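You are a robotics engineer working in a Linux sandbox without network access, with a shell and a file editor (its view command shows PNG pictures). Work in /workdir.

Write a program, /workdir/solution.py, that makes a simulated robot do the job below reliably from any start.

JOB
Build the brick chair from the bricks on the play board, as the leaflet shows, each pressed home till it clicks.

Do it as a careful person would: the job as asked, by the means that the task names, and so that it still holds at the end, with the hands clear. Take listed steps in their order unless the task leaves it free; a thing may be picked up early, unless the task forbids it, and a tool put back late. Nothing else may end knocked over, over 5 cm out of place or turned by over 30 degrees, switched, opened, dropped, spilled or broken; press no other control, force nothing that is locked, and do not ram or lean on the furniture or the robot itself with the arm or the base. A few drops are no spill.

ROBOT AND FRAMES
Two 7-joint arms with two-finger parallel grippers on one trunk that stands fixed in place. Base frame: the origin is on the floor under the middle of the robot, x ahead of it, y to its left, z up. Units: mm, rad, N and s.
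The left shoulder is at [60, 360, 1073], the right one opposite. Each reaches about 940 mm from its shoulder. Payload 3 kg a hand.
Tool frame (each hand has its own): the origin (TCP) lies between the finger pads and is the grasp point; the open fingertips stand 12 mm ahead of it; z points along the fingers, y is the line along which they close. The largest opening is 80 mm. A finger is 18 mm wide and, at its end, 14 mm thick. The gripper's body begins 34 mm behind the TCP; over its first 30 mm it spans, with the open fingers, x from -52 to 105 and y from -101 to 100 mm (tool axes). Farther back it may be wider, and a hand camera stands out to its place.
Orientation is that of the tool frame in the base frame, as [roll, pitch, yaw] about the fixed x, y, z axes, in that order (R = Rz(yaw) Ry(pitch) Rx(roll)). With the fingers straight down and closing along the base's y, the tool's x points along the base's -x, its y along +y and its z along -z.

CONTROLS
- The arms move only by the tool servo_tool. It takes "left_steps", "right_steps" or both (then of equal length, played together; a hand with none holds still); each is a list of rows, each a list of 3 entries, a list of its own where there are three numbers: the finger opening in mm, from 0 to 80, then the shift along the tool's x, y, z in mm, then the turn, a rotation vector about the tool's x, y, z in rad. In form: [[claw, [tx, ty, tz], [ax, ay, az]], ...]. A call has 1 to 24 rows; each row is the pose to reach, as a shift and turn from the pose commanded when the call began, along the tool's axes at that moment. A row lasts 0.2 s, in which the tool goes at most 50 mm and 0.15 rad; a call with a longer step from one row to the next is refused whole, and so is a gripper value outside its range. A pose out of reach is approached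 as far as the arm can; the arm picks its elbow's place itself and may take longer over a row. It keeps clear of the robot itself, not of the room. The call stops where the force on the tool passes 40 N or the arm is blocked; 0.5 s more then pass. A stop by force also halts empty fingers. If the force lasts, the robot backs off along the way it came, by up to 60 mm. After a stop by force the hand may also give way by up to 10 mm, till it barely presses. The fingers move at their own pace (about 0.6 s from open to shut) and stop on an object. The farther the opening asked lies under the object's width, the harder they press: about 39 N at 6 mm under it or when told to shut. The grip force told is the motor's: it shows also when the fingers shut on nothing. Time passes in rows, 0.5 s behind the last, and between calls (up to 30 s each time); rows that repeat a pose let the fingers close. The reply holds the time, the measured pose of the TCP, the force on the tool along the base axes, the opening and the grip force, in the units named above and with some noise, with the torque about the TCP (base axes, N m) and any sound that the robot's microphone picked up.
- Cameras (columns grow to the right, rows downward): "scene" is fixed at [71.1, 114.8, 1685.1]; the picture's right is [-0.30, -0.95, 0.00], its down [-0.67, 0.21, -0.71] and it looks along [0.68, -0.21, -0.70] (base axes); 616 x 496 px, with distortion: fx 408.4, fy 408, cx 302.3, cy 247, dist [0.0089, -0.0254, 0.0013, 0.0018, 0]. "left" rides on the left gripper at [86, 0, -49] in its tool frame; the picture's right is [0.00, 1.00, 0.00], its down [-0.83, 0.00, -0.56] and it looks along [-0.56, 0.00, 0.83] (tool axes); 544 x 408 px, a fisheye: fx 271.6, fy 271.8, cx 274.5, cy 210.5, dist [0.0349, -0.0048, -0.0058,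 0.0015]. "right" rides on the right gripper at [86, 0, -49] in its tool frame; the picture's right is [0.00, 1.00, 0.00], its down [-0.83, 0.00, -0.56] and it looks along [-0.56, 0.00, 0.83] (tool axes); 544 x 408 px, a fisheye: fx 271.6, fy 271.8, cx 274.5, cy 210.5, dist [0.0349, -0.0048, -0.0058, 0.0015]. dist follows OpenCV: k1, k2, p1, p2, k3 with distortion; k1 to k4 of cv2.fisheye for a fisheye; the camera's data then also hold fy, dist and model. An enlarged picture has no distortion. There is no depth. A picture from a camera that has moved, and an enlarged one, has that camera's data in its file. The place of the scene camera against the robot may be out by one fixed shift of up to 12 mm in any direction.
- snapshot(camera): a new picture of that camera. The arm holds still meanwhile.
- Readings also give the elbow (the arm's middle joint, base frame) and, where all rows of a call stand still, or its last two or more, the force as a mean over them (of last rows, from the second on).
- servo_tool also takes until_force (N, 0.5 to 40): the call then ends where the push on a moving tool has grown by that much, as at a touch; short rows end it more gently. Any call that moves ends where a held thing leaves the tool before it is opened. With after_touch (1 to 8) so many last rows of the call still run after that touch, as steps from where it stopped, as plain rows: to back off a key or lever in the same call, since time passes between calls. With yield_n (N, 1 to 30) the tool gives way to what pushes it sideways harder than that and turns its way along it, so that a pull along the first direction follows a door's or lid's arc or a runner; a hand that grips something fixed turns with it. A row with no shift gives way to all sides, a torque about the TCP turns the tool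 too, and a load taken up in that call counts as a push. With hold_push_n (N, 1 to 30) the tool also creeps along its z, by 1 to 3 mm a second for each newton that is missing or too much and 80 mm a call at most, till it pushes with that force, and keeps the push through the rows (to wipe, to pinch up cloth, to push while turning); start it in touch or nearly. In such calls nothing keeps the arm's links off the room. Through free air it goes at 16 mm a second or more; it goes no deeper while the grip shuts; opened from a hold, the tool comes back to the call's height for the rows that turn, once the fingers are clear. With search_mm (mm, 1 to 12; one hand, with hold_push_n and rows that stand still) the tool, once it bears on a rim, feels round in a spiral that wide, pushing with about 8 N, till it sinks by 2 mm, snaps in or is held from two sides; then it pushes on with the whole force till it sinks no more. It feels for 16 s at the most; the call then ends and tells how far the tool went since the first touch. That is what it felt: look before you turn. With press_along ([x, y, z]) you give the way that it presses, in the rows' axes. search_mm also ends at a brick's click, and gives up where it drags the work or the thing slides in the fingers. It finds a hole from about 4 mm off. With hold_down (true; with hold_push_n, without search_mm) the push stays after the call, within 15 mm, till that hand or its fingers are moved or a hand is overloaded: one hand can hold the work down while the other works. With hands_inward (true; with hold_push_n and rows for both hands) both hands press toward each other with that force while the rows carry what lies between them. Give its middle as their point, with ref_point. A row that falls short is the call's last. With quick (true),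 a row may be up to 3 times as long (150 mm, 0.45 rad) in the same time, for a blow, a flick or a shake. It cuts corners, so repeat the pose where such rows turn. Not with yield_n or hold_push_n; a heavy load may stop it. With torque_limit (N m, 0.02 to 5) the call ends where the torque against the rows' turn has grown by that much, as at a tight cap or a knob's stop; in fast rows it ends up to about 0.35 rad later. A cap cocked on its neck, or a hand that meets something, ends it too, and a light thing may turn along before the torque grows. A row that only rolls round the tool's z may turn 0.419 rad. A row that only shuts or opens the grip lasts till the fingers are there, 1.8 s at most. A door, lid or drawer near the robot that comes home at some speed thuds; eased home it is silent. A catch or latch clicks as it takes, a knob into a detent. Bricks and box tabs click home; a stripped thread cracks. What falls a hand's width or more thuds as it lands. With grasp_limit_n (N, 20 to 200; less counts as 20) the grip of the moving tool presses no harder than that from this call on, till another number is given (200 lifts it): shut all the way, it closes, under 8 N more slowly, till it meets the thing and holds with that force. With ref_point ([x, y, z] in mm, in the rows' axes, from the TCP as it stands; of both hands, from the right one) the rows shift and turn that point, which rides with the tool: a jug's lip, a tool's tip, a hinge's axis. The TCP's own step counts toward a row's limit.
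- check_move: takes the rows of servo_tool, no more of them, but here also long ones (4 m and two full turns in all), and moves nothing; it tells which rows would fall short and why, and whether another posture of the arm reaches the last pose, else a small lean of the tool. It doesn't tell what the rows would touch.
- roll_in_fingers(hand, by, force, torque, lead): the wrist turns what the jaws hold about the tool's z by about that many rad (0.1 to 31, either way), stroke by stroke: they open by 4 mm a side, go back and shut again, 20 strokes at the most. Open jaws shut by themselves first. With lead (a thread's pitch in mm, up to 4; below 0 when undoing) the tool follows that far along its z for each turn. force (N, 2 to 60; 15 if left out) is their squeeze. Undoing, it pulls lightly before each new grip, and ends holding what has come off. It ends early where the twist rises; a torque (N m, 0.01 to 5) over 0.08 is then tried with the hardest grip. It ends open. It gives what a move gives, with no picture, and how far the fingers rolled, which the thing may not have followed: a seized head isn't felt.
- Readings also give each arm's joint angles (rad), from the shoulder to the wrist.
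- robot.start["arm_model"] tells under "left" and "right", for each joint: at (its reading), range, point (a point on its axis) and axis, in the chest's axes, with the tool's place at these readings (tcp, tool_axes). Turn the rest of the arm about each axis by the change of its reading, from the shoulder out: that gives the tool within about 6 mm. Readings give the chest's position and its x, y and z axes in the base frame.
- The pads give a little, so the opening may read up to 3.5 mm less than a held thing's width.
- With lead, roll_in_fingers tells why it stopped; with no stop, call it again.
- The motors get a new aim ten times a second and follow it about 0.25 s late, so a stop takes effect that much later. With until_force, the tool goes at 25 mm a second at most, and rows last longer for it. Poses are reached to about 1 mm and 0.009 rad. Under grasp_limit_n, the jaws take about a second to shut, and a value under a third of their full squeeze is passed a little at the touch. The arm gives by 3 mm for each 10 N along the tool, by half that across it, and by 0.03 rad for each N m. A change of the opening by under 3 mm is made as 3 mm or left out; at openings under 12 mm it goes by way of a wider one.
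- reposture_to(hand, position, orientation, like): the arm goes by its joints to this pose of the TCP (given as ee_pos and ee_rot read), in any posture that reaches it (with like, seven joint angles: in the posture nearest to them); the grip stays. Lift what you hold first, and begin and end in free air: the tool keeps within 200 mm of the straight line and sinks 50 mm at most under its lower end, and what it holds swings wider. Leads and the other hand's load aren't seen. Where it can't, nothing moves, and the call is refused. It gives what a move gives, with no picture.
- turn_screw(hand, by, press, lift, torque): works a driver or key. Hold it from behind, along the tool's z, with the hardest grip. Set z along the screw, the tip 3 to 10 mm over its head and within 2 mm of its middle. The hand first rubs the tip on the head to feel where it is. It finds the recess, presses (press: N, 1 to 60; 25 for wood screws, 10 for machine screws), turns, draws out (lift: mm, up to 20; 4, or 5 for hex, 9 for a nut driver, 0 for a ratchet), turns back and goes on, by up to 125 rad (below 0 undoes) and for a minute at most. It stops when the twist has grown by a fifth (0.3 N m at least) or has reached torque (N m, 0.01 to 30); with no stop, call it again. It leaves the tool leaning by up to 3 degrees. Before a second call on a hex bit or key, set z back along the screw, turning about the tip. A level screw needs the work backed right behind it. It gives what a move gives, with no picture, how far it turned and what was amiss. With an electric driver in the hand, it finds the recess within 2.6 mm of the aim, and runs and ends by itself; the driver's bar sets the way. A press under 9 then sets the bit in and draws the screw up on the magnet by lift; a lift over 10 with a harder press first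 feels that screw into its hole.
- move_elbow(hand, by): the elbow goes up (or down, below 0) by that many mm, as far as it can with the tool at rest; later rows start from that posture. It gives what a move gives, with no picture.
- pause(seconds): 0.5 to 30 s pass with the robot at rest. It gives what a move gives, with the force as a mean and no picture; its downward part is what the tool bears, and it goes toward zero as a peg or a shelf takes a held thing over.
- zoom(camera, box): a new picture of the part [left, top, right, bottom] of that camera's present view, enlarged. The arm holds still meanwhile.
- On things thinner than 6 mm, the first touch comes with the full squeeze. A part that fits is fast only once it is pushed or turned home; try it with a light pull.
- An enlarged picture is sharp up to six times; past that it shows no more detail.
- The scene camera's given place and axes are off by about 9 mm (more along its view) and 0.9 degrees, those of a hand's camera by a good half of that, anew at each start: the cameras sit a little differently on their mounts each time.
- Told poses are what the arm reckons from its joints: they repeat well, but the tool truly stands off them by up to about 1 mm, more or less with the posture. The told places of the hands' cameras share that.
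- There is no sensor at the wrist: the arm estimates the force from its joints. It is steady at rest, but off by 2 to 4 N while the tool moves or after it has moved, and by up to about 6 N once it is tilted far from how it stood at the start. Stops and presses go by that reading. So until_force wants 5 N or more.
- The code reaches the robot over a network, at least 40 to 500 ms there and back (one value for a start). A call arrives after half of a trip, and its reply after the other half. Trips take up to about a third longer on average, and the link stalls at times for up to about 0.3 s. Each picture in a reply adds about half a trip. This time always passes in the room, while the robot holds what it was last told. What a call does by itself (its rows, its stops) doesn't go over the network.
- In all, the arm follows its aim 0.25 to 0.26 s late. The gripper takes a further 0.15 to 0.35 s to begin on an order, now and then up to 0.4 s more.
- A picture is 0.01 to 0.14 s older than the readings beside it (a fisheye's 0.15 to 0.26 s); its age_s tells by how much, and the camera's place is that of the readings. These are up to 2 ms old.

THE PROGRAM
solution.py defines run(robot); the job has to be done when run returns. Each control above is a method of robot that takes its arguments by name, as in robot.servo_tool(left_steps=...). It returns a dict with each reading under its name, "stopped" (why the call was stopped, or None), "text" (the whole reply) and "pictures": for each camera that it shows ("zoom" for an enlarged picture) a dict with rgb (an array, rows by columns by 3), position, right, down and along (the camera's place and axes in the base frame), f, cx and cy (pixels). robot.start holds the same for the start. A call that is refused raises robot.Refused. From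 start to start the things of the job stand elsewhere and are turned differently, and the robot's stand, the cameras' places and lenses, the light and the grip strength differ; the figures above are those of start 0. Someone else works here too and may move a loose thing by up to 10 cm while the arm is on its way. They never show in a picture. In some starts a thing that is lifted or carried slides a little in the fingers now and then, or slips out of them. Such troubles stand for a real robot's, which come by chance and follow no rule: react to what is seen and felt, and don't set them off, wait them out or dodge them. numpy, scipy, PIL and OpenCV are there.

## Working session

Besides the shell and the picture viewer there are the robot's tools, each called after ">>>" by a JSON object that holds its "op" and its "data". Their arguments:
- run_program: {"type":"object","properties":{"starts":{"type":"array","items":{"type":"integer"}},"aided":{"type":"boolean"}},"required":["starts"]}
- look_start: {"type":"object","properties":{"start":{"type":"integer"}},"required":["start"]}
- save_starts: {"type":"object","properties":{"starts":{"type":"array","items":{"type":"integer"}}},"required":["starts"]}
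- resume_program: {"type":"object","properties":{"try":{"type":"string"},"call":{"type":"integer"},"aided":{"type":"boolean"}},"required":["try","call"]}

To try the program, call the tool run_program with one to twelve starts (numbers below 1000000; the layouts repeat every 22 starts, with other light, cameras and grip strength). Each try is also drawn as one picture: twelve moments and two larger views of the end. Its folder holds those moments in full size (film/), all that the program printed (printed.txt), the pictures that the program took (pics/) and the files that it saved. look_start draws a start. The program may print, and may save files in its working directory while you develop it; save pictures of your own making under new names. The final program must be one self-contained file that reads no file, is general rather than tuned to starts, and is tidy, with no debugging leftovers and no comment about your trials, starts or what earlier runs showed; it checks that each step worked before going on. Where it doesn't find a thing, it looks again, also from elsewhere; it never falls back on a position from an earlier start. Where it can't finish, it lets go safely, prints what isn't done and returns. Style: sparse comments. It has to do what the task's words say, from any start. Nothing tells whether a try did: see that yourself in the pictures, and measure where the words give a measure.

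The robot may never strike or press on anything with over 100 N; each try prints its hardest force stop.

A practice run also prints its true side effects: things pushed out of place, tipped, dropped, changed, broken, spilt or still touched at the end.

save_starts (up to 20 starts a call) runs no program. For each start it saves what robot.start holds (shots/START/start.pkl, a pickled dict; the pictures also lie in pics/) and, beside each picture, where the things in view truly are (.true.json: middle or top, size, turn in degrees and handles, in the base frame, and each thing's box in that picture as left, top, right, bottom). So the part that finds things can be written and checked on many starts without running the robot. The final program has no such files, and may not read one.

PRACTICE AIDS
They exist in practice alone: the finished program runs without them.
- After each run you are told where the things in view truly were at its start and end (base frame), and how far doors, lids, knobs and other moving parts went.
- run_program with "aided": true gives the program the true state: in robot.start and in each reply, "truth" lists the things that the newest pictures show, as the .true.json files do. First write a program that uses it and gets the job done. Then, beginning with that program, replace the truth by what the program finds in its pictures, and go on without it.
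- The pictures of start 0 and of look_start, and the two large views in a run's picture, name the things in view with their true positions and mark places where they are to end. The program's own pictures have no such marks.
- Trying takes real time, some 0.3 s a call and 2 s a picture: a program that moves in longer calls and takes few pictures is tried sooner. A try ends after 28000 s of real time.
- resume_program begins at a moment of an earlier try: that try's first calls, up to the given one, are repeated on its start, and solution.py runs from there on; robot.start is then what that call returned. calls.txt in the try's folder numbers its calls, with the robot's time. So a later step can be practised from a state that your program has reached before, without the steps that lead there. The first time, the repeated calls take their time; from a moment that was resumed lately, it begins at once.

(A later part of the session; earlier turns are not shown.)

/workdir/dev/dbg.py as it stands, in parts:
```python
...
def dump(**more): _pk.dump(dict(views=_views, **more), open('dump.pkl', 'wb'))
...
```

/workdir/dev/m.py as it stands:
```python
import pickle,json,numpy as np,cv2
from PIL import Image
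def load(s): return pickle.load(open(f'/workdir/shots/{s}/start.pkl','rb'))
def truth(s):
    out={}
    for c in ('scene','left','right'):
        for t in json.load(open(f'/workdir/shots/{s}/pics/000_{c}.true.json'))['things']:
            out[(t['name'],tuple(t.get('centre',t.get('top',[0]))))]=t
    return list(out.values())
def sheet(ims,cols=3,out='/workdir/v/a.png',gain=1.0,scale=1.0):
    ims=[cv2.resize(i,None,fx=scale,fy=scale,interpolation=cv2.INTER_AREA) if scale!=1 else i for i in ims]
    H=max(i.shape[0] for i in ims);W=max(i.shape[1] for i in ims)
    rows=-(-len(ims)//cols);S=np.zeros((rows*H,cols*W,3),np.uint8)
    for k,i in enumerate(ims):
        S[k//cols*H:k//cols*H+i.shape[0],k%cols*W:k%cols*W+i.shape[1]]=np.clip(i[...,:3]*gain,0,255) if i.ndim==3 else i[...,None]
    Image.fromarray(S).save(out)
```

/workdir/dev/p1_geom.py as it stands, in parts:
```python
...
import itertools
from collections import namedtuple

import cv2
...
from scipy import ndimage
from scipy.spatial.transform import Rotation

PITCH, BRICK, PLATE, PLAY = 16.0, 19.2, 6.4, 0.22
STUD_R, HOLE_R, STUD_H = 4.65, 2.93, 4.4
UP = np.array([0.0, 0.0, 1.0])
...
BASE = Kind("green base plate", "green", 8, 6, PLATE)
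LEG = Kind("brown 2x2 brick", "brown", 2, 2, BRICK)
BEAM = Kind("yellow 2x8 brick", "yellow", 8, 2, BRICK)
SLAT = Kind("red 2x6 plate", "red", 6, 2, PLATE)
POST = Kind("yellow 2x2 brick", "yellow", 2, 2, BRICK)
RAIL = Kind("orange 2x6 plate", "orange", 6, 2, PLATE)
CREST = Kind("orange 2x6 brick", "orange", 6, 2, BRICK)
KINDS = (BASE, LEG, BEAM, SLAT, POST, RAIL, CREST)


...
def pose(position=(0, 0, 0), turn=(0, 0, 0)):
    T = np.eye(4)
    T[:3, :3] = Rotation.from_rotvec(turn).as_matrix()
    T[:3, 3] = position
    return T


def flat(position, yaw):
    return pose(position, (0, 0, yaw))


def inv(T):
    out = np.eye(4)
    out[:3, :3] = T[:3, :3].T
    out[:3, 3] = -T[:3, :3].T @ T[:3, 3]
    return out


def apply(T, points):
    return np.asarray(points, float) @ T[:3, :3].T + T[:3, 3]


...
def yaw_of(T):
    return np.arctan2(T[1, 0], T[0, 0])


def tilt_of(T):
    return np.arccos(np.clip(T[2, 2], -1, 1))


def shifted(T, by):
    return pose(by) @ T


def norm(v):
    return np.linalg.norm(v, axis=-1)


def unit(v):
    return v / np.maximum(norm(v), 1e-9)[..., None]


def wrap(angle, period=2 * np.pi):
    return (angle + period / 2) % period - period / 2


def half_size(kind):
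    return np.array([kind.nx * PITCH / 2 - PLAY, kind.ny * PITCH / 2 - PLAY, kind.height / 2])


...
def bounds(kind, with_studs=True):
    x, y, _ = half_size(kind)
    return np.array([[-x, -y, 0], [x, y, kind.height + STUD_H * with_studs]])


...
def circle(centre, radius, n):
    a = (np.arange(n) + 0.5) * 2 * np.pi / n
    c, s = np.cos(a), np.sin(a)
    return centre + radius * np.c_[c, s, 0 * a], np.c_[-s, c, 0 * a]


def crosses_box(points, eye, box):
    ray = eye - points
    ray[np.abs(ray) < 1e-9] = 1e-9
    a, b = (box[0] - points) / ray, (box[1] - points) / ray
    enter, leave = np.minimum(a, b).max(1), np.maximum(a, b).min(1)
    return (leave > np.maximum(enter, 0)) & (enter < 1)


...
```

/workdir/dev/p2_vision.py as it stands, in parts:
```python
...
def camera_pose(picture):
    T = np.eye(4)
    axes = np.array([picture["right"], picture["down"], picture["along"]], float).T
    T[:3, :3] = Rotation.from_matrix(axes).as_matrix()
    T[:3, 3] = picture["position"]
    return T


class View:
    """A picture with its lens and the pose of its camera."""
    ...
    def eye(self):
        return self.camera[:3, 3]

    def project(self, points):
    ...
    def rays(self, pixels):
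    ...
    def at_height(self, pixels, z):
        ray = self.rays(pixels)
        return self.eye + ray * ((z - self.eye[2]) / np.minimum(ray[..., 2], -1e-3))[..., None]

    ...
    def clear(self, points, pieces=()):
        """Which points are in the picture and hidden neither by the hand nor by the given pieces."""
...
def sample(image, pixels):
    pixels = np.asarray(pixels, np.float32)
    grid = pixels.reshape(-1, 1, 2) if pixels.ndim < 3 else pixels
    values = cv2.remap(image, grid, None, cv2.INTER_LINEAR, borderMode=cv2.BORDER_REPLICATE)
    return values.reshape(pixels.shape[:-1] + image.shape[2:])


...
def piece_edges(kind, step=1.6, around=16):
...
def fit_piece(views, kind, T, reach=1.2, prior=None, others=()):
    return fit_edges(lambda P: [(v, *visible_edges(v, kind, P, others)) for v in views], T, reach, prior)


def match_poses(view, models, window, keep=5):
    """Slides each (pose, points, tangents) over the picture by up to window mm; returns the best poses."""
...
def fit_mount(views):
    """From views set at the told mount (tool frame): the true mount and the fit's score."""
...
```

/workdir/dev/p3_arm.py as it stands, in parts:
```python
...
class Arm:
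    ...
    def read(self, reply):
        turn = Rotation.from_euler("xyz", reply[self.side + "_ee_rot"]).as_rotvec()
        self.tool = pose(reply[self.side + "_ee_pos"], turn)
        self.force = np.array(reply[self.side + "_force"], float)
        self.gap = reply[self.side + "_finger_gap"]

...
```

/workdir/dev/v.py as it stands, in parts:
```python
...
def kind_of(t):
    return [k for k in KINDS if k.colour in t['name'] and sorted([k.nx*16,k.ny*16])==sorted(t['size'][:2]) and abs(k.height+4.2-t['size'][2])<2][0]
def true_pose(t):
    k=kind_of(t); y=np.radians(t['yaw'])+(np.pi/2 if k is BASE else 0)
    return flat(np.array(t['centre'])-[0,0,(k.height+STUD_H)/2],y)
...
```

```bash
cd /workdir/dev; cat > t6.py <<'E'
from v import *
cams,nom=pickle.load(open('/tmp/cams.pkl','rb'))
out={}
for s in (7,13,15,19):
    S=pickle.load(open(f'/workdir/runs/006_start{s}/shots.pkl','rb'))
    for h in ('left','right'):
        vs=[View(p,nom[s,h],None,p['gap']) for t in ('f40','f0','f80') for p in S if p['hand']==h and p['tag']==t]
        C,sc=fit_mount(vs);X=inv(nom[s,h])@C
        for p in S:
            if p['hand']==h: p['camera']=camera_pose(p)@X;p['tool']=p['camera']@inv(C)
    out[s]=S
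pickle.dump(out,open('/tmp/cal.pkl','wb'))
E
ls /tmp/cams.pkl && python3 t6.py; cat > t7.py <<'E'
from v import *
D=pickle.load(open('/tmp/cal.pkl','rb'))
ims=[]
for s,S in D.items():
    TT=[t for t in truth(s) if 'brick' in t['name'] or 'plate' in t['name']]
    B=[t for t in TT if 'green' in t['name']][0]
    for h in ('left','right'):
        V=[View(p,p['camera'],p['tool']) for p in S if p['hand']==h and p['tag']=='survey']
        v=V[2];ring=circle(np.r_[B['centre'][:2],789],95,200)[0];c=sample(v.rgb,v.project(ring))[v.clear(ring)]
        w=np.median(c[c.min(1)>=np.median(c.min(1))],0)
        R={}
        for t in TT:
            k=kind_of(t);T=true_pose(t);P=apply(T,np.c_[np.random.uniform(-1,1,(200,2))*half_size(k)[:2]*.8,np.full(200,k.height)])
            for v in V:
                if v.clear(P).all():
                    c=np.median(sample(v.rgb,v.project(P)),0)/w;hs=cv2.cvtColor(np.float32([[c]]),cv2.COLOR_RGB2HSV)[0,0];hs[0]=wrap(hs[0],360);R.setdefault(k.colour,[]).append(hs)
        print(s,h,w,' | '.join(f"{k[:3]} h{np.percentile(np.array(r)[:,0],0):.0f}..{np.percentile(np.array(r)[:,0],100):.0f} s{np.percentile(np.array(r)[:,1],10):.2f}..{np.array(r)[:,1].max():.2f} v{np.array(r)[:,2].min():.2f}..{np.percentile(np.array(r)[:,2],90):.2f}" for k,r in sorted(R.items())))
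        v=V[2];g=np.stack(np.meshgrid(np.arange(-500,500,2.),np.arange(250,1100,2.)),-1)[...,::-1];G=np.dstack([g,np.full(g.shape[:2],795.)])
        o=sample(v.rgb/w.astype('f4'),v.project(G))[::-1,::-1];ims.append(np.clip(o**.7*200,0,255))
sheet(ims,4,scale=.85)
E
python3 t7.py
```

```text
/tmp/cams.pkl
7 left [115.26 122.38 121.72] bro h0..23 s0.40..0.56 v0.29..0.47 | gre h129..136 s0.37..0.62 v0.45..0.61 | ora h18..21 s0.78..0.87 v1.06..1.18 | red h0..1 s0.76..0.81 v0.78..0.97 | yel h24..37 s0.59..0.88 v0.76..1.17
7 right [ 97.73 101.84 101.99] bro h17..23 s0.48..0.56 v0.42..0.46 | gre h137..139 s0.63..0.68 v0.52..0.53 | ora h20..21 s0.82..0.88 v1.20..1.34 | red h0..1 s0.79..0.81 v0.86..0.98 | yel h36..38 s0.85..0.92 v0.96..1.18
13 left [75.79 82.48 82.81] bro h19..22 s0.50..0.60 v0.33..0.45 | gre h134..139 s0.33..0.64 v0.45..0.59 | ora h19..21 s0.80..0.90 v0.95..1.17 | red h0..1 s0.73..0.85 v0.82..0.93 | yel h23..38 s0.66..0.93 v0.77..1.16
13 right [98.82 88.37 80.99] bro h21..23 s0.57..0.64 v0.33..0.44 | gre h132..136 s0.56..0.68 v0.43..0.46 | ora h21..22 s0.87..0.90 v0.94..1.13 | red h2..2 s0.81..0.84 v0.79..0.89 | yel h35..39 s0.87..0.94 v0.80..1.04
15 left [101.63 105.83 104.42] bro h19..24 s0.50..0.60 v0.26..0.44 | gre h135..137 s0.65..0.70 v0.51..0.54 | ora h19..22 s0.79..0.90 v0.99..1.07 | red h1..3 s0.71..0.81 v0.52..0.74 | yel h31..39 s0.70..0.93 v0.68..1.04
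15 right [ 97.19 101.42  93.53] bro h22..23 s0.53..0.63 v0.36..0.44 | gre h136..137 s0.68..0.70 v0.50..0.57 | ora h21..22 s0.87..0.90 v1.04..1.21 | red h1..3 s0.68..0.82 v0.66..0.90 | yel h29..38 s0.85..0.94 v0.78..1.15
19 left [125.47 128.92 131.53] bro h15..23 s0.38..0.59 v0.25..0.37 | gre h136..138 s0.67..0.68 v0.43..0.47 | ora h11..21 s0.58..0.87 v0.68..0.85 | red h1..1 s0.80..0.82 v0.56..0.65 | yel h28..37 s0.70..0.91 v0.61..0.90
19 right [135.55 144.02 150.23] bro h20..22 s0.48..0.61 v0.24..0.36 | gre h137..138 s0.65..0.67 v0.42..0.47 | ora h18..21 s0.78..0.86 v0.69..0.79 | red h0..1 s0.79..0.81 v0.53..0.60 | yel h34..38 s0.80..0.93 v0.62..0.88
```

View /workdir/v/a.png

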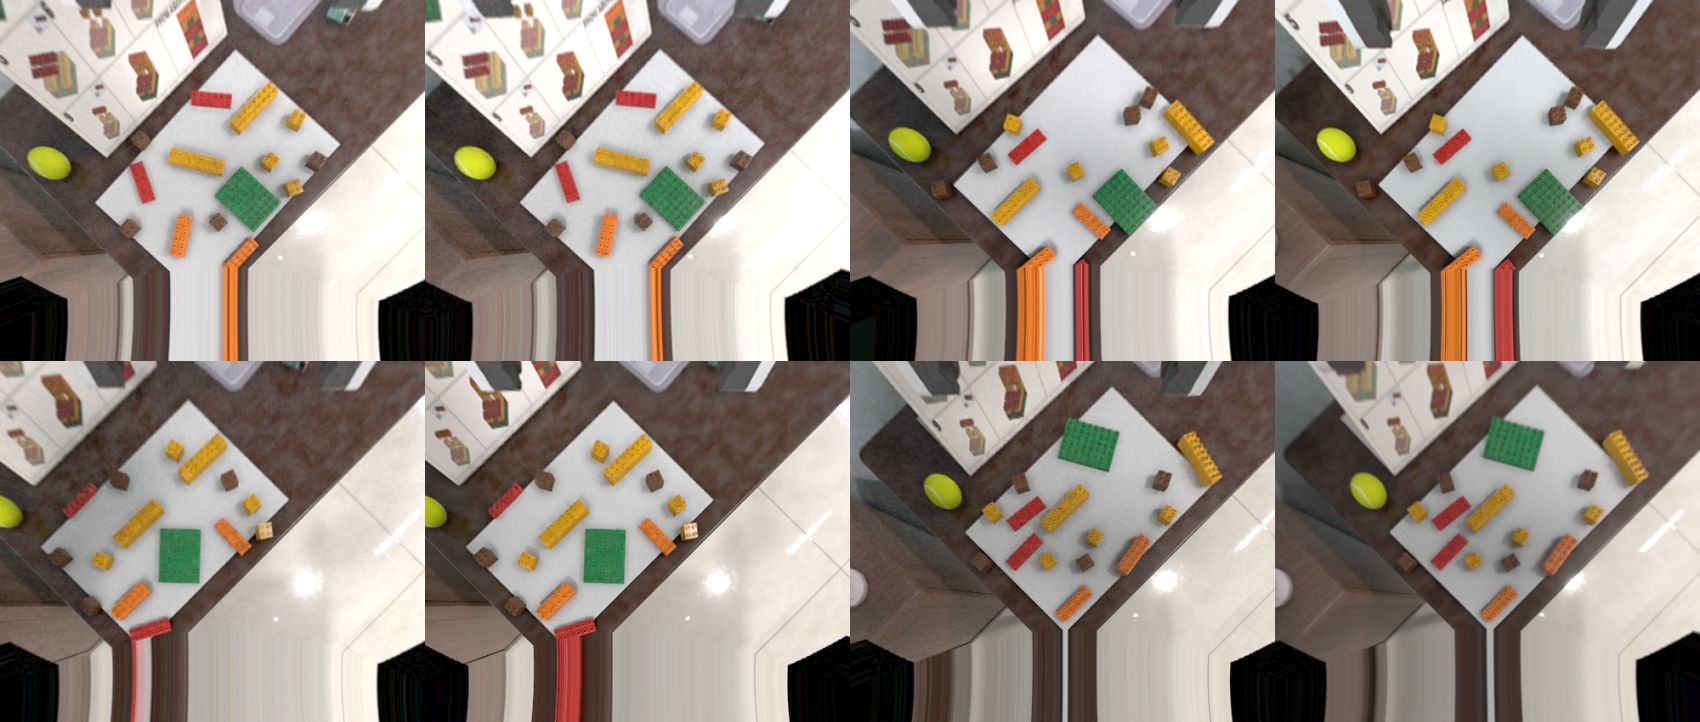

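```bash
cd /workdir/dev; cat > p4_scene.py <<'E'


# ---------------------------------------------------------------- what lies on the table

BOARD_THICKNESS = 9.0
CELL = 2.0
# Hue in degrees, saturation, and brightness against the board.
COLOURS = {"green": ((100, 170), (0.28, 1), (0.12, 9)), "yellow": ((27.5, 48), (0.58, 1), (0.5, 9)),
           "orange": ((11, 27.5), (0.68, 1), (0.55, 9)), "red": ((-20, 10), (0.55, 1), (0.3, 9)),
           "brown": ((12, 34), (0.42, 0.78), (0.2, 0.58))}


def has_colour(rgb, colour, white=None):
    hsv = cv2.cvtColor(np.float32(rgb).reshape(-1, 1, 3), cv2.COLOR_RGB2HSV).reshape(np.shape(rgb))
    values = [wrap(hsv[..., 0], 360), hsv[..., 1]] + ([hsv[..., 2] / white] if white else [])
    return np.all([(low <= v) & (v <= high) for v, (low, high) in zip(values, COLOURS[colour])], axis=0)


def grid(T, half, step=CELL):
    x, y = np.meshgrid(*(np.arange(-h, h + 0.01, step) for h in half[:2]))
    return apply(T, np.dstack([x, y, 0 * x]))


def look_down(view, cells, pieces=()):
    """Colours at a grid of points, and which of the points can be seen."""
    seen = view.clear(cells.reshape(-1, 3)).reshape(cells.shape[:2])
    for kind, T in pieces:
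        box = bounds(kind) + [[-4], [4]]
        seen &= ~crosses_box(apply(inv(T), cells.reshape(-1, 3)), apply(inv(T), view.eye), box).reshape(seen.shape)
    return sample(view.rgb, view.project(cells)), seen


def patches(mask, width, least):
    """Masks of the connected patches that are at least so many cells wide and large."""
    mask = cv2.morphologyEx(np.uint8(mask), cv2.MORPH_CLOSE, np.ones((3, 3)))
    labels, n = ndimage.label(cv2.morphologyEx(mask, cv2.MORPH_OPEN, np.ones((width, width))))
    sizes = np.bincount(labels.ravel(), minlength=n + 1)[1:]
    return [labels == k + 1 for k in np.argsort(-sizes) if sizes[k] >= least]


def surface(box, step):
    """Points all over the faces of a box."""
    axes = [np.linspace(a, b, int((b - a) / step) + 2) for a, b in np.transpose(box)]
    points = np.stack(np.meshgrid(*axes), -1).reshape(-1, 3)
    return points[((points == box[0]) | (points == box[1])).any(1)]


def colour_share(view, kind, T, white=None, others=()):
    """Share of the piece's outline that shows its colour; None where too little of it is in sight."""
    points = apply(T, surface(bounds(kind, False) + [[2.5], [-2.5]], 4))
    points = points[view.clear(points, others)]
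    if len(points) < 40:
        return None
    rgb = sample(view.rgb, view.project(points))
    return has_colour(rgb, kind.colour, white).mean()


def stereo_points(views, heights):
    """Points on whatever shows edges, from pictures taken a few centimetres apart."""
    greys = [cv2.GaussianBlur(np.sqrt(v.rgb.mean(2)), (0, 0), 0.8) for v in views]
    strength = norm(views[0].edges(1.0))
    strength[(ndimage.maximum_filter(strength, 3) > strength) | (strength < 0.03)] = 0
    pixels = np.argwhere(strength)[:, ::-1].astype(float)
    pixels = pixels[views[0].rays(pixels)[:, 2] < -0.35]
    points = np.stack([views[0].at_height(pixels, z) for z in heights], 1)
    around = np.mgrid[-4:5, -4:5].reshape(2, -1).T

    def patch(grey, where):
        values = sample(grey, where[:, None] + around)
        return unit(values - values.mean(1, keepdims=True))

    wanted = patch(greys[0], pixels)
    fit = np.min([[(patch(grey, view.project(points[:, k])) * wanted).sum(1) for k in range(len(heights))]
                  for view, grey in zip(views[1:], greys[1:])], axis=0).T
    best = fit.argmax(1)
    rival = np.where(np.abs(np.arange(len(heights)) - best[:, None]) > 5, fit, -1).max(1)
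    points, fit = points[np.arange(len(best)), best], fit.max(1)
    sure = (fit > 0.9) & (1 - rival > 2.5 * (1 - fit) + 0.03) & (best > 0) & (best < len(heights) - 1)
    return points[sure & np.all([view.clear(points) for view in views], axis=0)]


def top_edges(kind):
    points, tangents = piece_edges(kind, 3, 8)
    top = points[:, 2] > kind.height + STUD_H / 2
    top |= (points[:, 2] == kind.height) & (np.abs(points[:, :2]) > half_size(kind)[:2] - 0.1).any(1)
    return points[top], tangents[top]


def best_fit(view, kind, poses, window, others=(), keep=4):
    edges = top_edges(kind)
    found = match_poses(view, [(T, *edges) for T in poses], window, keep)
    T, _ = max((fit_piece([view], kind, T, 1.5, (T, [9] * 3 + [0.1] * 3), others) for T in found), key=lambda f: f[1])
    return fit_piece([view], kind, T, 0.8, others=others)


def turns(kind):
    return np.arange(0, np.pi / 2 if kind.nx == kind.ny else np.pi, 3.2 / (kind.nx * PITCH))


def base_guesses(view):
    """Level poses for the base plate, one for each green patch, at the distance that its size asks for."""
    level = flat(view.eye + [150, 0, -300], 0)
    cells = grid(level, (400, 450), 1.5)
    rgb, seen = look_down(view, cells)
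    for patch in patches(has_colour(rgb, "green") & seen, 5, 1000)[:3]:
        centre, size, angle = cv2.minAreaRect(np.float32(cells[patch][:, :2]))
        scale = np.sqrt(np.prod(2 * half_size(BASE)[:2] + 3) / np.prod(size))
        top = view.eye + (np.array([*centre, level[2, 3]]) - view.eye) * scale
        if 1.1 < max(size) / min(size) < 1.6 and scale < 2.2:
            yield flat(top - PLATE * UP, np.radians(angle + 90 * (size[1] > size[0])))


def confirm_base(view, guess):
    poses = [shifted(guess, (guess[:3, 3] - view.eye) * s) @ flat((0, 0, 0), a)
             for s in np.arange(-0.06, 0.061, 0.015) for a in np.arange(-0.1, 0.101, 0.025)]
    T, score = best_fit(view, BASE, poses, 14)
    return T if score > 0.5 and tilt_of(T) < 0.3 and (colour_share(view, BASE, T) or 0) > 0.5 else None


def white_near(view, base):
    ring = apply(base, np.vstack([circle(np.zeros(3), r, 120)[0] for r in (90, 105, 120)]))
    rgb = sample(view.rgb, view.project(ring))[view.clear(ring)]
    dim = rgb.min(1)
    return np.median(rgb[(dim >= np.percentile(dim, 45)) & (dim <= np.percentile(dim, 80))], axis=0)


def board_outline(views, base):
    """Pose and half size of the white board on which the base plate lies."""
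    cells = grid(flat(base[:3, 3], 0), (640, 640))
    votes, looks = np.zeros((2,) + cells.shape[:2])
    for view in views:
        rgb, seen = look_down(view, cells)
        rgb = rgb / white_near(view, base)
        votes += seen & (rgb.min(2) > 0.55) & (rgb.min(2) > 0.72 * rgb.max(2))
        looks += seen
    near = norm(cells - base[:3, 3]) < 120
    board = max(patches(votes > 0.7 * looks, 5, 2000), key=lambda patch: (patch & near).sum())
    centre, size, angle = cv2.minAreaRect(np.float32(cells[board][:, :2]))
    turn = np.radians(angle + 90 * (size[1] > size[0]))
    return flat([*centre, base[2, 3]], turn), np.sort(size)[::-1] / 2
E
cat > t8.py <<'E'
from v import *
D=pickle.load(open('/tmp/cal.pkl','rb'))
ims=[]
for s,S in D.items():
    TT=[t for t in truth(s) if 'brick' in t['name'] or 'plate' in t['name']]
    B=true_pose([t for t in TT if 'green' in t['name']][0])
    V=[View(p,p['camera'],p['tool']) for p in S if p['tag']=='survey'];P=[View(p,p['camera'],p['tool']) for p in S if p['tag']=='pair']
    print(s,[[np.round((inv(B)@g)[:3,3]).tolist() for g in base_guesses(v)] for v in V])
    t=time.time();T,h=board_outline(V,B);print(T[:3,3],np.degrees(yaw_of(T)),h,time.time()-t)
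    t=time.time();C=[]
    for v,p in zip(V,P):
        H=v.eye[2]-789;hs=v.eye[2]-1/np.linspace(1/(H+40),1/110,70)
        C.append(stereo_points([v,p],hs))
    print([len(c) for c in C],time.time()-t);C=np.vstack(C);C=C[C[:,2]>800]
    from scipy.spatial import cKDTree
    C=C[cKDTree(C).query(C,4)[0][:,3]<15]
    im=np.zeros((500,500,3),'uint8');f=lambda p:(int(250-p[1]/2.4),int(500-(p[0]-150)/2.4))
    for c in C[np.argsort(C[:,2])]: cv2.circle(im,f(c),1,cv2.applyColorMap(np.uint8([[min(255,(c[2]-789)*1.1+20)]]),cv2.COLORMAP_JET)[0,0][::-1].tolist(),-1)
    cv2.polylines(im,[np.array([f(p) for p in apply(T,np.array([[1,1,0],[1,-1,0],[-1,-1,0],[-1,1,0]])*[*h,0])])],True,(255,255,255))
    for t in truth(s):
        if 'ball' in t['name']: cv2.circle(im,f(t['centre']),14,(255,255,255))
    ims.append(im)
sheet(ims,4,scale=.9)
E
python3 t8.py
```

```text
7 [[[-1.0, -0.0, -1.0]], [[-4.0, -4.0, -9.0]], [[-0.0, -3.0, -10.0]], [[3.0, -1.0, -6.0]], [[1.0, -0.0, -9.0]], [[0.0, -4.0, -10.0]]]
[693.18 -12.8  788.6 ] 137.72631072998047 [250.77 170.19] 3.335000991821289
[1080, 1841, 1428, 694, 1286, 1377] 2.3445634841918945
13 [[[1.0, -26.0, 19.0]], [], [[-1.0, -2.0, 2.0]], [[2.0, -0.0, -1.0]], [[0.0, 1.0, -8.0]], [[2.0, 5.0, -12.0]]]
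[728.52 -35.15 788.6 ] 136.18119049072266 [249.6  169.64] 3.0735628604888916
[1072, 1774, 1449, 673, 1453, 1364] 1.7119197845458984
15 [[[6.0, -2.0, -11.0]], [[461.0, 569.0, 55.0], [2.0, -4.0, -13.0]], [[2.0, 2.0, -11.0]], [[-1.0, -1.0, -4.0]], [[-0.0, 1.0, -4.0]], [[1.0, 1.0, -10.0]]]
[719.5 113.5 788.6] 135.0 [248.9 169. ] 3.2595033645629883
[726, 1347, 1088, 756, 1254, 1378] 1.8897228240966797
19 [[], [[-3.0, -5.0, 5.0]], [[-0.0, -5.0, 1.0]], [[6.0, -14.0, 6.0]], [[1.0, -3.0, 2.0]], [[-1.0, -6.0, 4.0]]]
[755.  -64.  788.6] 135.0 [249.61 169.  ] 3.2462329864501953
[985, 1057, 1223, 660, 1471, 1364] 1.9166417121887207
```

View /workdir/v/a.png

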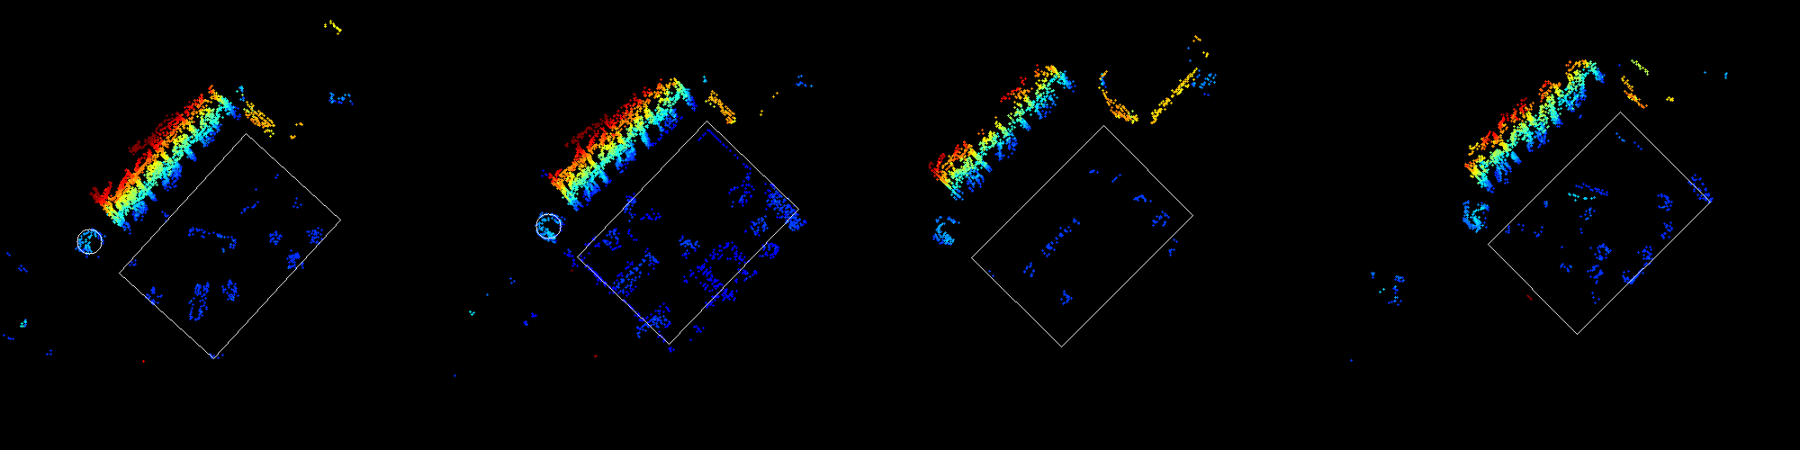

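```bash
cd /workdir/dev; python3 - <<'E'
s=open('p1_geom.py').read()
s=s.replace("from collections import namedtuple\n","from collections import Counter, namedtuple\nfrom dataclasses import dataclass\n")
s=s.replace("from scipy.spatial.transform","from scipy.spatial import cKDTree\nfrom scipy.spatial.transform")
s=s.replace("""KINDS = (BASE, LEG, BEAM, SLAT, POST, RAIL, CREST)
""","""KINDS = (BASE, BEAM, POST, CREST, RAIL, SLAT, LEG)

# The leaflet's steps: kind, middle in studs (x towards the chair's front), height, and whether it lies across.
SEAT = PLATE + 2 * BRICK
STEPS = [(LEG, -3, -2, PLATE, 0), (LEG, -3, 2, PLATE, 0), (LEG, 3, -2, PLATE, 0), (LEG, 3, 2, PLATE, 0),
         (BEAM, 0, -2, PLATE + BRICK, 0), (BEAM, 0, 2, PLATE + BRICK, 0),
         (SLAT, 0, 0, SEAT, 1), (SLAT, 3, 0, SEAT, 1),
         (POST, -3, -2, SEAT, 0), (POST, -3, 2, SEAT, 0), (RAIL, -3, 0, SEAT + BRICK, 1),
         (POST, -3, -2, SEAT + BRICK + PLATE, 0), (POST, -3, 2, SEAT + BRICK + PLATE, 0),
         (CREST, -3, 0, SEAT + 2 * BRICK + PLATE, 1)]
""")
open('p1_geom.py','w').write(s)
E
cat >> p4_scene.py <<'E'


@dataclass(eq=False)
class Piece:
    kind: Kind
    T: np.ndarray


class Scene:
    """The board, the chair as far as it stands, the loose pieces, and points on everything else."""

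    def __init__(self, base, board, half):
        self.base, self.board, self.half = Piece(BASE, base), board, half
        self.parts, self.loose, self.clutter = [], [], np.zeros((0, 3))

    def chair(self):
        return [(BASE, self.base.T)] + [(kind, self.base.T @ slot) for kind, slot in self.parts]

    def pieces(self, skip=None):
        chair = [] if skip is self.base else self.chair()
        return chair + [(p.kind, p.T) for p in self.loose if p is not skip]

    def missing(self):
        return Counter(s[0] for s in STEPS[len(self.parts):]) - Counter(p.kind for p in self.loose)

    def inset(self, points):
        """How far inside the board's edge the points lie."""
        return (self.half - np.abs(apply(inv(self.board), points)[..., :2])).min(-1)

    def ground(self, points, margin=0.0):
        return self.board[2, 3] - BOARD_THICKNESS * (self.inset(points) < -margin)

    def gap_under(self, kind, T):
        points = apply(T, surface(bounds(kind), 6))
        return (points[:, 2] - self.ground(points)).min()

    def set_clutter(self, points):
        points = points[(points[:, 2] > self.board[2, 3] + 15) & (self.inset(points) < 0)]
        for kind, T in self.pieces():
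            points = points[box_distance(apply(inv(T), points), bounds(kind)) > 22]
        points = points[cKDTree(points).query(points, 7)[0][:, -1] < 20]
        drops = np.arange(0, 400, 20)[:, None, None] * UP
        points = (points - drops).reshape(-1, 3)
        points = points[points[:, 2] > self.board[2, 3]]
        self.clutter = points[np.unique(np.rint(points / 12), axis=0, return_index=True)[1]]

    def white(self, view):
        rgb, seen = look_down(view, grid(self.board, self.half - 10, 10), self.pieces())
        return np.percentile(rgb[seen].min(1), 60) if seen.sum() > 30 else np.percentile(view.rgb.min(2), 85)

    def sightings(self, view, colour, margin):
        """Points on each patch of that colour that no known piece accounts for, the likeliest first."""
        cells = grid(shifted(self.board, 10 * UP), self.half + margin)
        rgb, seen = look_down(view, cells, self.pieces())
        mask = seen & has_colour(cv2.GaussianBlur(rgb, (0, 0), 1), colour, self.white(view))
        found = [cells[patch] for patch in patches(mask, 6, 110)]
        found = [p for p in found if np.ptp(p, axis=0).max() < 270 and unit(view.eye - p.mean(0))[2] > 0.6]
        return sorted(found, key=lambda p: -min(self.inset(p).max(), 0))

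    def resting_poses(self, kind, centre):
        local = apply(inv(self.board), centre)[:2]
        axis = np.argmin(self.half - np.abs(local))
        hinge = np.cross(UP, self.board[:3, axis] * np.sign(local[axis]))
        slopes = (0, 0.2, 0.4) if abs(self.inset(centre)) < kind.nx * PITCH / 2 + 15 else (0,)
        foot = np.array([*centre[:2], self.ground(centre)])
        return [pose(foot, hinge * slope) @ flat((0, 0, 0), yaw) for slope in slopes for yaw in turns(kind)]

    def identify(self, view, colour, patch):
        """The piece that an enlarged picture shows at a coloured patch, or None."""
        found, others = [], self.pieces()
        radius = norm(patch - patch.mean(0)).max()
        for kind in (k for k in KINDS if k.colour == colour and k in self.missing()):
            window = 14 + min(abs(radius - norm(half_size(kind)[:2])), 50)
            T, score = best_fit(view, kind, self.resting_poses(kind, patch.mean(0)), window, others)
            score -= 0.015 * np.clip(abs(self.gap_under(kind, T)) - 3, 0, None)
            if score > 0.45 and (colour_share(view, kind, T, others=others) or 0) > 0.55:
                found.append((score + 0.15 * (kind.nx > 2), Piece(kind, T)))
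        return max(found, key=lambda f: f[0])[1] if found else None
E
cat >> p1_geom.py <<'E'


def box_distance(points, box):
    """Distance from points to a box, below zero inside it."""
    out = np.maximum(box[0] - points, points - box[1])
    return norm(np.maximum(out, 0)) + np.minimum(out.max(-1), 0)
E
cat > t9.py <<'E'
from v import *
import v as M
D=pickle.load(open('/tmp/cal.pkl','rb'))
bf=best_fit;L=[]
def bf2(view,kind,*a,**k):
    r=bf(view,kind,*a,**k);L.append(f"{kind.name[-9:]} {r[1]:.2f} gap {sc.gap_under(kind,r[0]):.1f} col {colour_share(view,kind,r[0]) or 0:.2f}");return r
M.best_fit=bf2
for s,S in D.items():
    TT=[t for t in truth(s) if 'brick' in t['name'] or 'plate' in t['name']]
    B=true_pose([t for t in TT if 'green' in t['name']][0])
    V=[View(p,p['camera'],p['tool']) for p in S if p['tag']=='survey']
    sc=Scene(B,*board_outline(V,B));G={}
    for h in('left','right'):
        w=white_near([View(p,p['camera'],p['tool']) for p in S if p['tag']=='survey' and p['hand']==h][2],B);G[h]=w.mean()/w
    Z=[p for p in S if isinstance(p['tag'],dict)];F=[p for p in S if p['tag']=='survey'];F=[F[i] for i in (2,5,0,3,1,4)]
    for n,p in enumerate(F):
        v=View(p,p['camera'],p['tool'],gains=G[p['hand']])
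        for colour in ('yellow','orange','red','brown'):
            tried=[]
            while any(k.colour==colour for k in sc.missing()):
                C=[c for c in sc.sightings(v,colour,50 if n<4 else 130) if all(norm(c.mean(0)-q)>10 for q in tried)]
                if not C:break
                c=C[0];tried.append(c.mean(0));z=min(Z,key=lambda z:norm(z['tag']['centre']-c.mean(0)));d=norm((z['tag']['centre']-c.mean(0))[:2])
                if d>35 or colour not in z['tag']['name']: print(s,n,'distractor',colour,c.mean(0),len(c),round(sc.inset(c).max()));continue
                t=time.time();L.clear();P=sc.identify(View(z,z['camera'],z['tool'],gains=G[z['hand']]),colour,c)
                if P:
                    sc.loose.append(P);e=apply(P.T,[0,0,(P.kind.height+4.2)/2])-z['tag']['centre'];ok=P.kind is kind_of(z['tag']) and norm(e)<4 and abs(np.degrees(tilt_of(P.T))-z['tag']['tilt'])<3
                if not P or not ok or min(float(l.split()[2]) for l in L)<.55 and len(L)==1: print(s,n,z['tag']['name'],z['tag']['tilt'],P and (P.kind.name,e,round(np.degrees(tilt_of(P.T)))),L,f'{time.time()-t:.1f}s')
    print(s,'missing',sc.missing())
E
time python3 t9.py
```

```text
7 0 yellow two-by-two brick 0 ('yellow 2x2 brick', array([ 2.75, -0.17, -3.17]), 0) ['2x2 brick 0.84 gap -2.5 col 1.00'] 0.2s
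7 0 distractor red [859.07   3.44 798.6 ] 700 88
7 0 distractor brown [909.79  35.   798.6 ] 148 2
7 0 brown two-by-two brick 0 None ['2x2 brick 0.82 gap 0.3 col 0.35'] 0.2s
7 1 distractor red [860.14   4.6  798.6 ] 682 86
7 1 brown two-by-two brick 0 None ['2x2 brick 0.82 gap 0.3 col 0.35'] 0.2s
7 1 distractor brown [910.93  41.91 798.6 ] 145 -6
7 1 distractor brown [488.37 186.45 798.6 ] 232 -18
7 2 brown two-by-two brick 0 None ['2x2 brick 0.82 gap 0.3 col 0.35'] 0.2s
7 3 brown two-by-two brick 0 None ['2x2 brick 0.82 gap 0.3 col 0.35'] 0.2s
7 3 distractor brown [390.65 -12.67 798.6 ] 118 -22
7 4 distractor red [861.27   5.32 798.6 ] 673 84
7 4 distractor brown [688.53 316.25 798.6 ] 121 -60
7 5 distractor red [862.17   1.4  798.6 ] 704 88
7 5 distractor red [982.66  31.87 798.6 ] 176 -50
7 5 distractor red [1015.53   53.67  798.6 ] 251 -86
7 5 brown two-by-two brick 0 None ['2x2 brick 0.82 gap 0.3 col 0.35'] 0.2s
7 5 distractor brown [700.97 281.88 798.6 ] 215 -36
7 missing Counter({Kind(name='brown 2x2 brick', colour='brown', nx=2, ny=2, height=19.2): 1, Kind(name='red 2x6 plate', colour='red', nx=6, ny=2, height=6.4): 1})
13 0 distractor brown [950.09  14.91 798.6 ] 328 0
13 1 distractor red [474.35 -46.68 798.6 ] 140 -3
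13 missing Counter()
15 0 distractor yellow [861.37  21.65 798.6 ] 1312 148
15 0 distractor yellow [880.73  86.72 798.6 ] 336 94
15 0 yellow two-by-two brick 0 ('yellow 2x2 brick', array([ 3.04,  0.12, -2.95]), 0) ['2x8 brick 0.24 gap -5.0 col 0.39', '2x2 brick 0.85 gap -2.3 col 0.94'] 3.6s
15 0 brown two-by-two brick 22 None ['2x2 brick 0.81 gap -0.5 col 0.51'] 0.2s
15 0 brown two-by-two brick 0 None ['2x2 brick 0.80 gap 0.3 col 0.44'] 0.1s
15 0 brown two-by-two brick 0 None ['2x2 brick 0.82 gap -1.5 col 0.51'] 0.1s
15 0 distractor brown [444.77 215.32 798.6 ] 117 -8
15 0 distractor brown [493.16  67.87 798.6 ] 242 -10
15 0 distractor brown [708.46 416.22 798.6 ] 377 -20
15 1 distractor yellow [860.17  21.43 798.6 ] 1312 150
15 1 distractor yellow [878.89  86.44 798.6 ] 346 96
15 1 brown two-by-two brick 22 None ['2x2 brick 0.81 gap -0.5 col 0.51'] 0.2s
15 1 brown two-by-two brick 0 None ['2x2 brick 0.80 gap 0.3 col 0.44'] 0.1s
15 1 brown two-by-two brick 0 None ['2x2 brick 0.82 gap -1.5 col 0.51'] 0.1s
15 1 distractor brown [ 861.93 -107.32  798.6 ] 264 4
15 1 distractor brown [ 795.31 -179.23  798.6 ] 217 4
15 1 distractor brown [923.53 164.   798.6 ] 217 6
15 1 distractor brown [829.29 256.29 798.6 ] 110 4
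15 1 distractor brown [447.93 223.44 798.6 ] 173 -6
15 1 distractor brown [506.2   52.35 798.6 ] 638 -8
15 1 distractor brown [799.01 327.97 798.6 ] 232 -20
15 1 distractor brown [865.21 254.53 798.6 ] 132 -22
15 1 distractor brown [546.12 -10.88 798.6 ] 191 -28
15 2 yellow two-by-two brick 16 None ['2x8 brick 0.45 gap -0.9 col 0.27', '2x2 brick 0.86 gap -1.4 col 0.52'] 3.0s
15 2 brown two-by-two brick 0 None ['2x2 brick 0.80 gap 0.3 col 0.44'] 0.1s
15 2 brown two-by-two brick 0 None ['2x2 brick 0.82 gap -1.5 col 0.51'] 0.1s
15 2 brown two-by-two brick 22 None ['2x2 brick 0.81 gap -0.5 col 0.51'] 0.2s
15 2 distractor brown [385.86 174.3  798.6 ] 354 -8
15 2 distractor brown [743.52 366.49 798.6 ] 137 -18
15 2 distractor brown [434.7  114.17 798.6 ] 258 -18
15 2 distractor brown [643.09 -91.69 798.6 ] 116 -22
15 2 distractor brown [690.13 428.58 798.6 ] 150 -24
15 2 distractor brown [411.33 211.79 798.6 ] 201 -24
15 3 yellow two-by-two brick 16 None ['2x8 brick 0.45 gap -0.8 col 0.27', '2x2 brick 0.86 gap -1.4 col 0.52'] 4.3s
15 3 brown two-by-two brick 22 None ['2x2 brick 0.81 gap -0.5 col 0.51'] 0.2s
15 4 distractor yellow [863.2   22.65 798.6 ] 1124 144
15 4 distractor yellow [881.47  87.19 798.6 ] 299 90
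15 4 yellow two-by-two brick 16 None ['2x8 brick 0.45 gap -0.8 col 0.27', '2x2 brick 0.86 gap -1.4 col 0.52'] 4.7s
15 4 brown two-by-two brick 0 None ['2x2 brick 0.80 gap 0.3 col 0.44'] 0.2s
15 4 brown two-by-two brick 0 None ['2x2 brick 0.82 gap -1.5 col 0.51'] 0.2s
15 4 distractor brown [566.7  455.43 798.6 ] 806 -56
15 5 distractor yellow [860.59  21.58 798.6 ] 1415 146
15 5 distractor yellow [880.68  85.61 798.6 ] 352 98
15 5 yellow two-by-two brick 16 None ['2x8 brick 0.45 gap -0.9 col 0.27', '2x2 brick 0.86 gap -1.4 col 0.52'] 4.0s
15 5 brown two-by-two brick 0 None ['2x2 brick 0.82 gap -1.5 col 0.51'] 0.2s
15 5 distractor brown [ 792.21 -210.76  798.6 ] 634 -2
15 5 distractor brown [ 866.87 -110.39  798.6 ] 212 -2
15 5 distractor brown [927.03 169.2  798.6 ] 215 -4
15 5 distractor brown [824.81 277.58 798.6 ] 192 -10
15 5 distractor brown [527.87  35.94 798.6 ] 189 -10
15 5 distractor brown [ 713.49 -164.44  798.6 ] 397 -12
15 5 distractor brown [611.22 -46.8  798.6 ] 140 -12
15 5 distractor brown [873.5  235.06 798.6 ] 120 -16
15 5 distractor brown [ 639.02 -103.72  798.6 ] 339 -24
15 5 distractor brown [548.57 -12.16 798.6 ] 161 -30
15 5 distractor brown [1002.19  155.91  798.6 ] 513 -36
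15 5 distractor brown [910.35 246.47 798.6 ] 385 -38
15 5 distractor brown [587.4  -58.95 798.6 ] 172 -38
15 5 distractor brown [ 900.62 -176.82  798.6 ] 136 -70
15 5 distractor brown [ 871.15 -236.77  798.6 ] 493 -84
15 5 distractor brown [ 827.6  -276.92  798.6 ] 306 -84
15 missing Counter({Kind(name='brown 2x2 brick', colour='brown', nx=2, ny=2, height=19.2): 3, Kind(name='yellow 2x2 brick', colour='yellow', nx=2, ny=2, height=19.2): 2, Kind(name='yellow 2x8 brick', colour='yellow', nx=8, ny=2, height=19.2): 1})
19 0 distractor yellow [ 862.15 -321.9   798.6 ] 1690 26
19 0 brown two-by-two brick 0 None ['2x2 brick 0.75 gap -1.5 col 0.30'] 0.1s
19 0 distractor brown [509.15  83.07 798.6 ] 219 -11
19 0 distractor brown [981.87  -6.09 798.6 ] 113 -24
19 0 distractor brown [910.01  81.83 798.6 ] 139 -36
19 1 distractor yellow [ 866.9  -322.24  798.6 ] 1725 22
19 1 brown two-by-two brick 0 None ['2x2 brick 0.75 gap -1.5 col 0.30'] 0.2s
19 2 brown two-by-two brick 0 None ['2x2 brick 0.75 gap -1.5 col 0.30'] 0.1s
19 2 distractor brown [701.59 260.62 798.6 ] 218 -9
19 2 distractor brown [499.82  84.23 798.6 ] 125 -23
19 3 brown two-by-two brick 0 None ['2x2 brick 0.75 gap -1.5 col 0.30'] 0.1s
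19 4 distractor brown [568.87 145.12 798.6 ] 208 -11
19 5 distractor yellow [ 864.32 -323.7   798.6 ] 1483 22
19 5 brown two-by-two brick 0 None ['2x2 brick 0.75 gap -1.5 col 0.30'] 0.1s
19 5 distractor brown [1012.68  -31.14  798.6 ] 211 -24
19 5 distractor brown [925.77  64.17 798.6 ] 167 -34
19 5 distractor brown [854.52 145.62 798.6 ] 114 -42
19 missing Counter({Kind(name='brown 2x2 brick', colour='brown', nx=2, ny=2, height=19.2): 1, Kind(name='yellow 2x8 brick', colour='yellow', nx=8, ny=2, height=19.2): 1})
real	1m32.298s
user	2m43.876s
sys	0m13.831s
```

```bash
cd /workdir/dev; cat > t10.py <<'E'
from v import *
D=pickle.load(open('/tmp/cal.pkl','rb'))
ims=[]
def hs(c): x=cv2.cvtColor(np.float32(c).reshape(-1,1,3),cv2.COLOR_RGB2HSV)[:,0];x[:,0]=wrap(x[:,0],360);return x
for s,S in D.items():
    TT=[t for t in truth(s) if 'brick' in t['name'] or 'plate' in t['name']]
    B=true_pose([t for t in TT if 'green' in t['name']][0])
    V=[View(p,p['camera'],p['tool']) for p in S if p['tag']=='survey']
    sc=Scene(B,*board_outline(V,B));G={}
    for h in('left','right'):
        w=white_near([View(p,p['camera'],p['tool']) for p in S if p['tag']=='survey' and p['hand']==h][2],B);G[h]=w.mean()/w
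    for z in S:
        if isinstance(z['tag'],dict) and 'brown' in z['tag']['name']:
            v=View(z,z['camera'],z['tool'],gains=G[z['hand']]);T=true_pose(z['tag']);x=hs(sample(v.rgb,v.project(apply(T,surface(bounds(LEG,False)+[[3],[-3]],3)))))
            print(s,z['hand'][0],*np.percentile(x,[15,50,85],axis=0).T[:2])
    for p in [p for p in S if p['tag']=='survey'][2::3]:
        v=View(p,p['camera'],p['tool'],gains=G[p['hand']]);cells=grid(shifted(sc.board,10*UP),sc.half+70);rgb,seen=look_down(v,cells);rgb=cv2.GaussianBlur(rgb,(0,0),1.5)/sc.white(v)
        ims.append(np.clip(np.vstack([(rgb[...,0]-rgb[...,2]),(rgb[...,1]-rgb[...,2])*2.5])*1000,0,255)*np.vstack([seen,seen]))
sheet(ims,4)
E
python3 t10.py
```

```text
7 l [19.58 22.4  24.61] [0.4  0.51 0.67]
7 l [17.52 20.91 24.25] [0.28 0.39 0.49]
7 l [19.49 22.46 25.33] [0.43 0.48 0.67]
7 r [17.19 21.35 24.18] [0.25 0.5  0.55]
13 l [17.48 20.7  22.53] [0.35 0.52 0.58]
13 l [18.46 20.13 21.57] [0.42 0.49 0.56]
13 r [19.42 21.41 22.65] [0.42 0.59 0.68]
13 r [19.65 21.39 22.71] [0.38 0.58 0.67]
15 l [17.14 20.85 23.86] [0.35 0.45 0.71]
15 l [16.62 20.25 23.03] [0.25 0.41 0.51]
15 l [17.07 20.1  22.85] [0.28 0.44 0.54]
15 r [20.52 21.76 23.09] [0.41 0.52 0.6 ]
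19 l [14.8  20.01 23.89] [0.3  0.39 0.61]
19 l [17.08 20.52 24.  ] [0.37 0.54 0.62]
19 l [18.76 21.36 23.61] [0.5  0.55 0.59]
19 r [18.88 20.91 22.24] [0.35 0.54 0.59]
```

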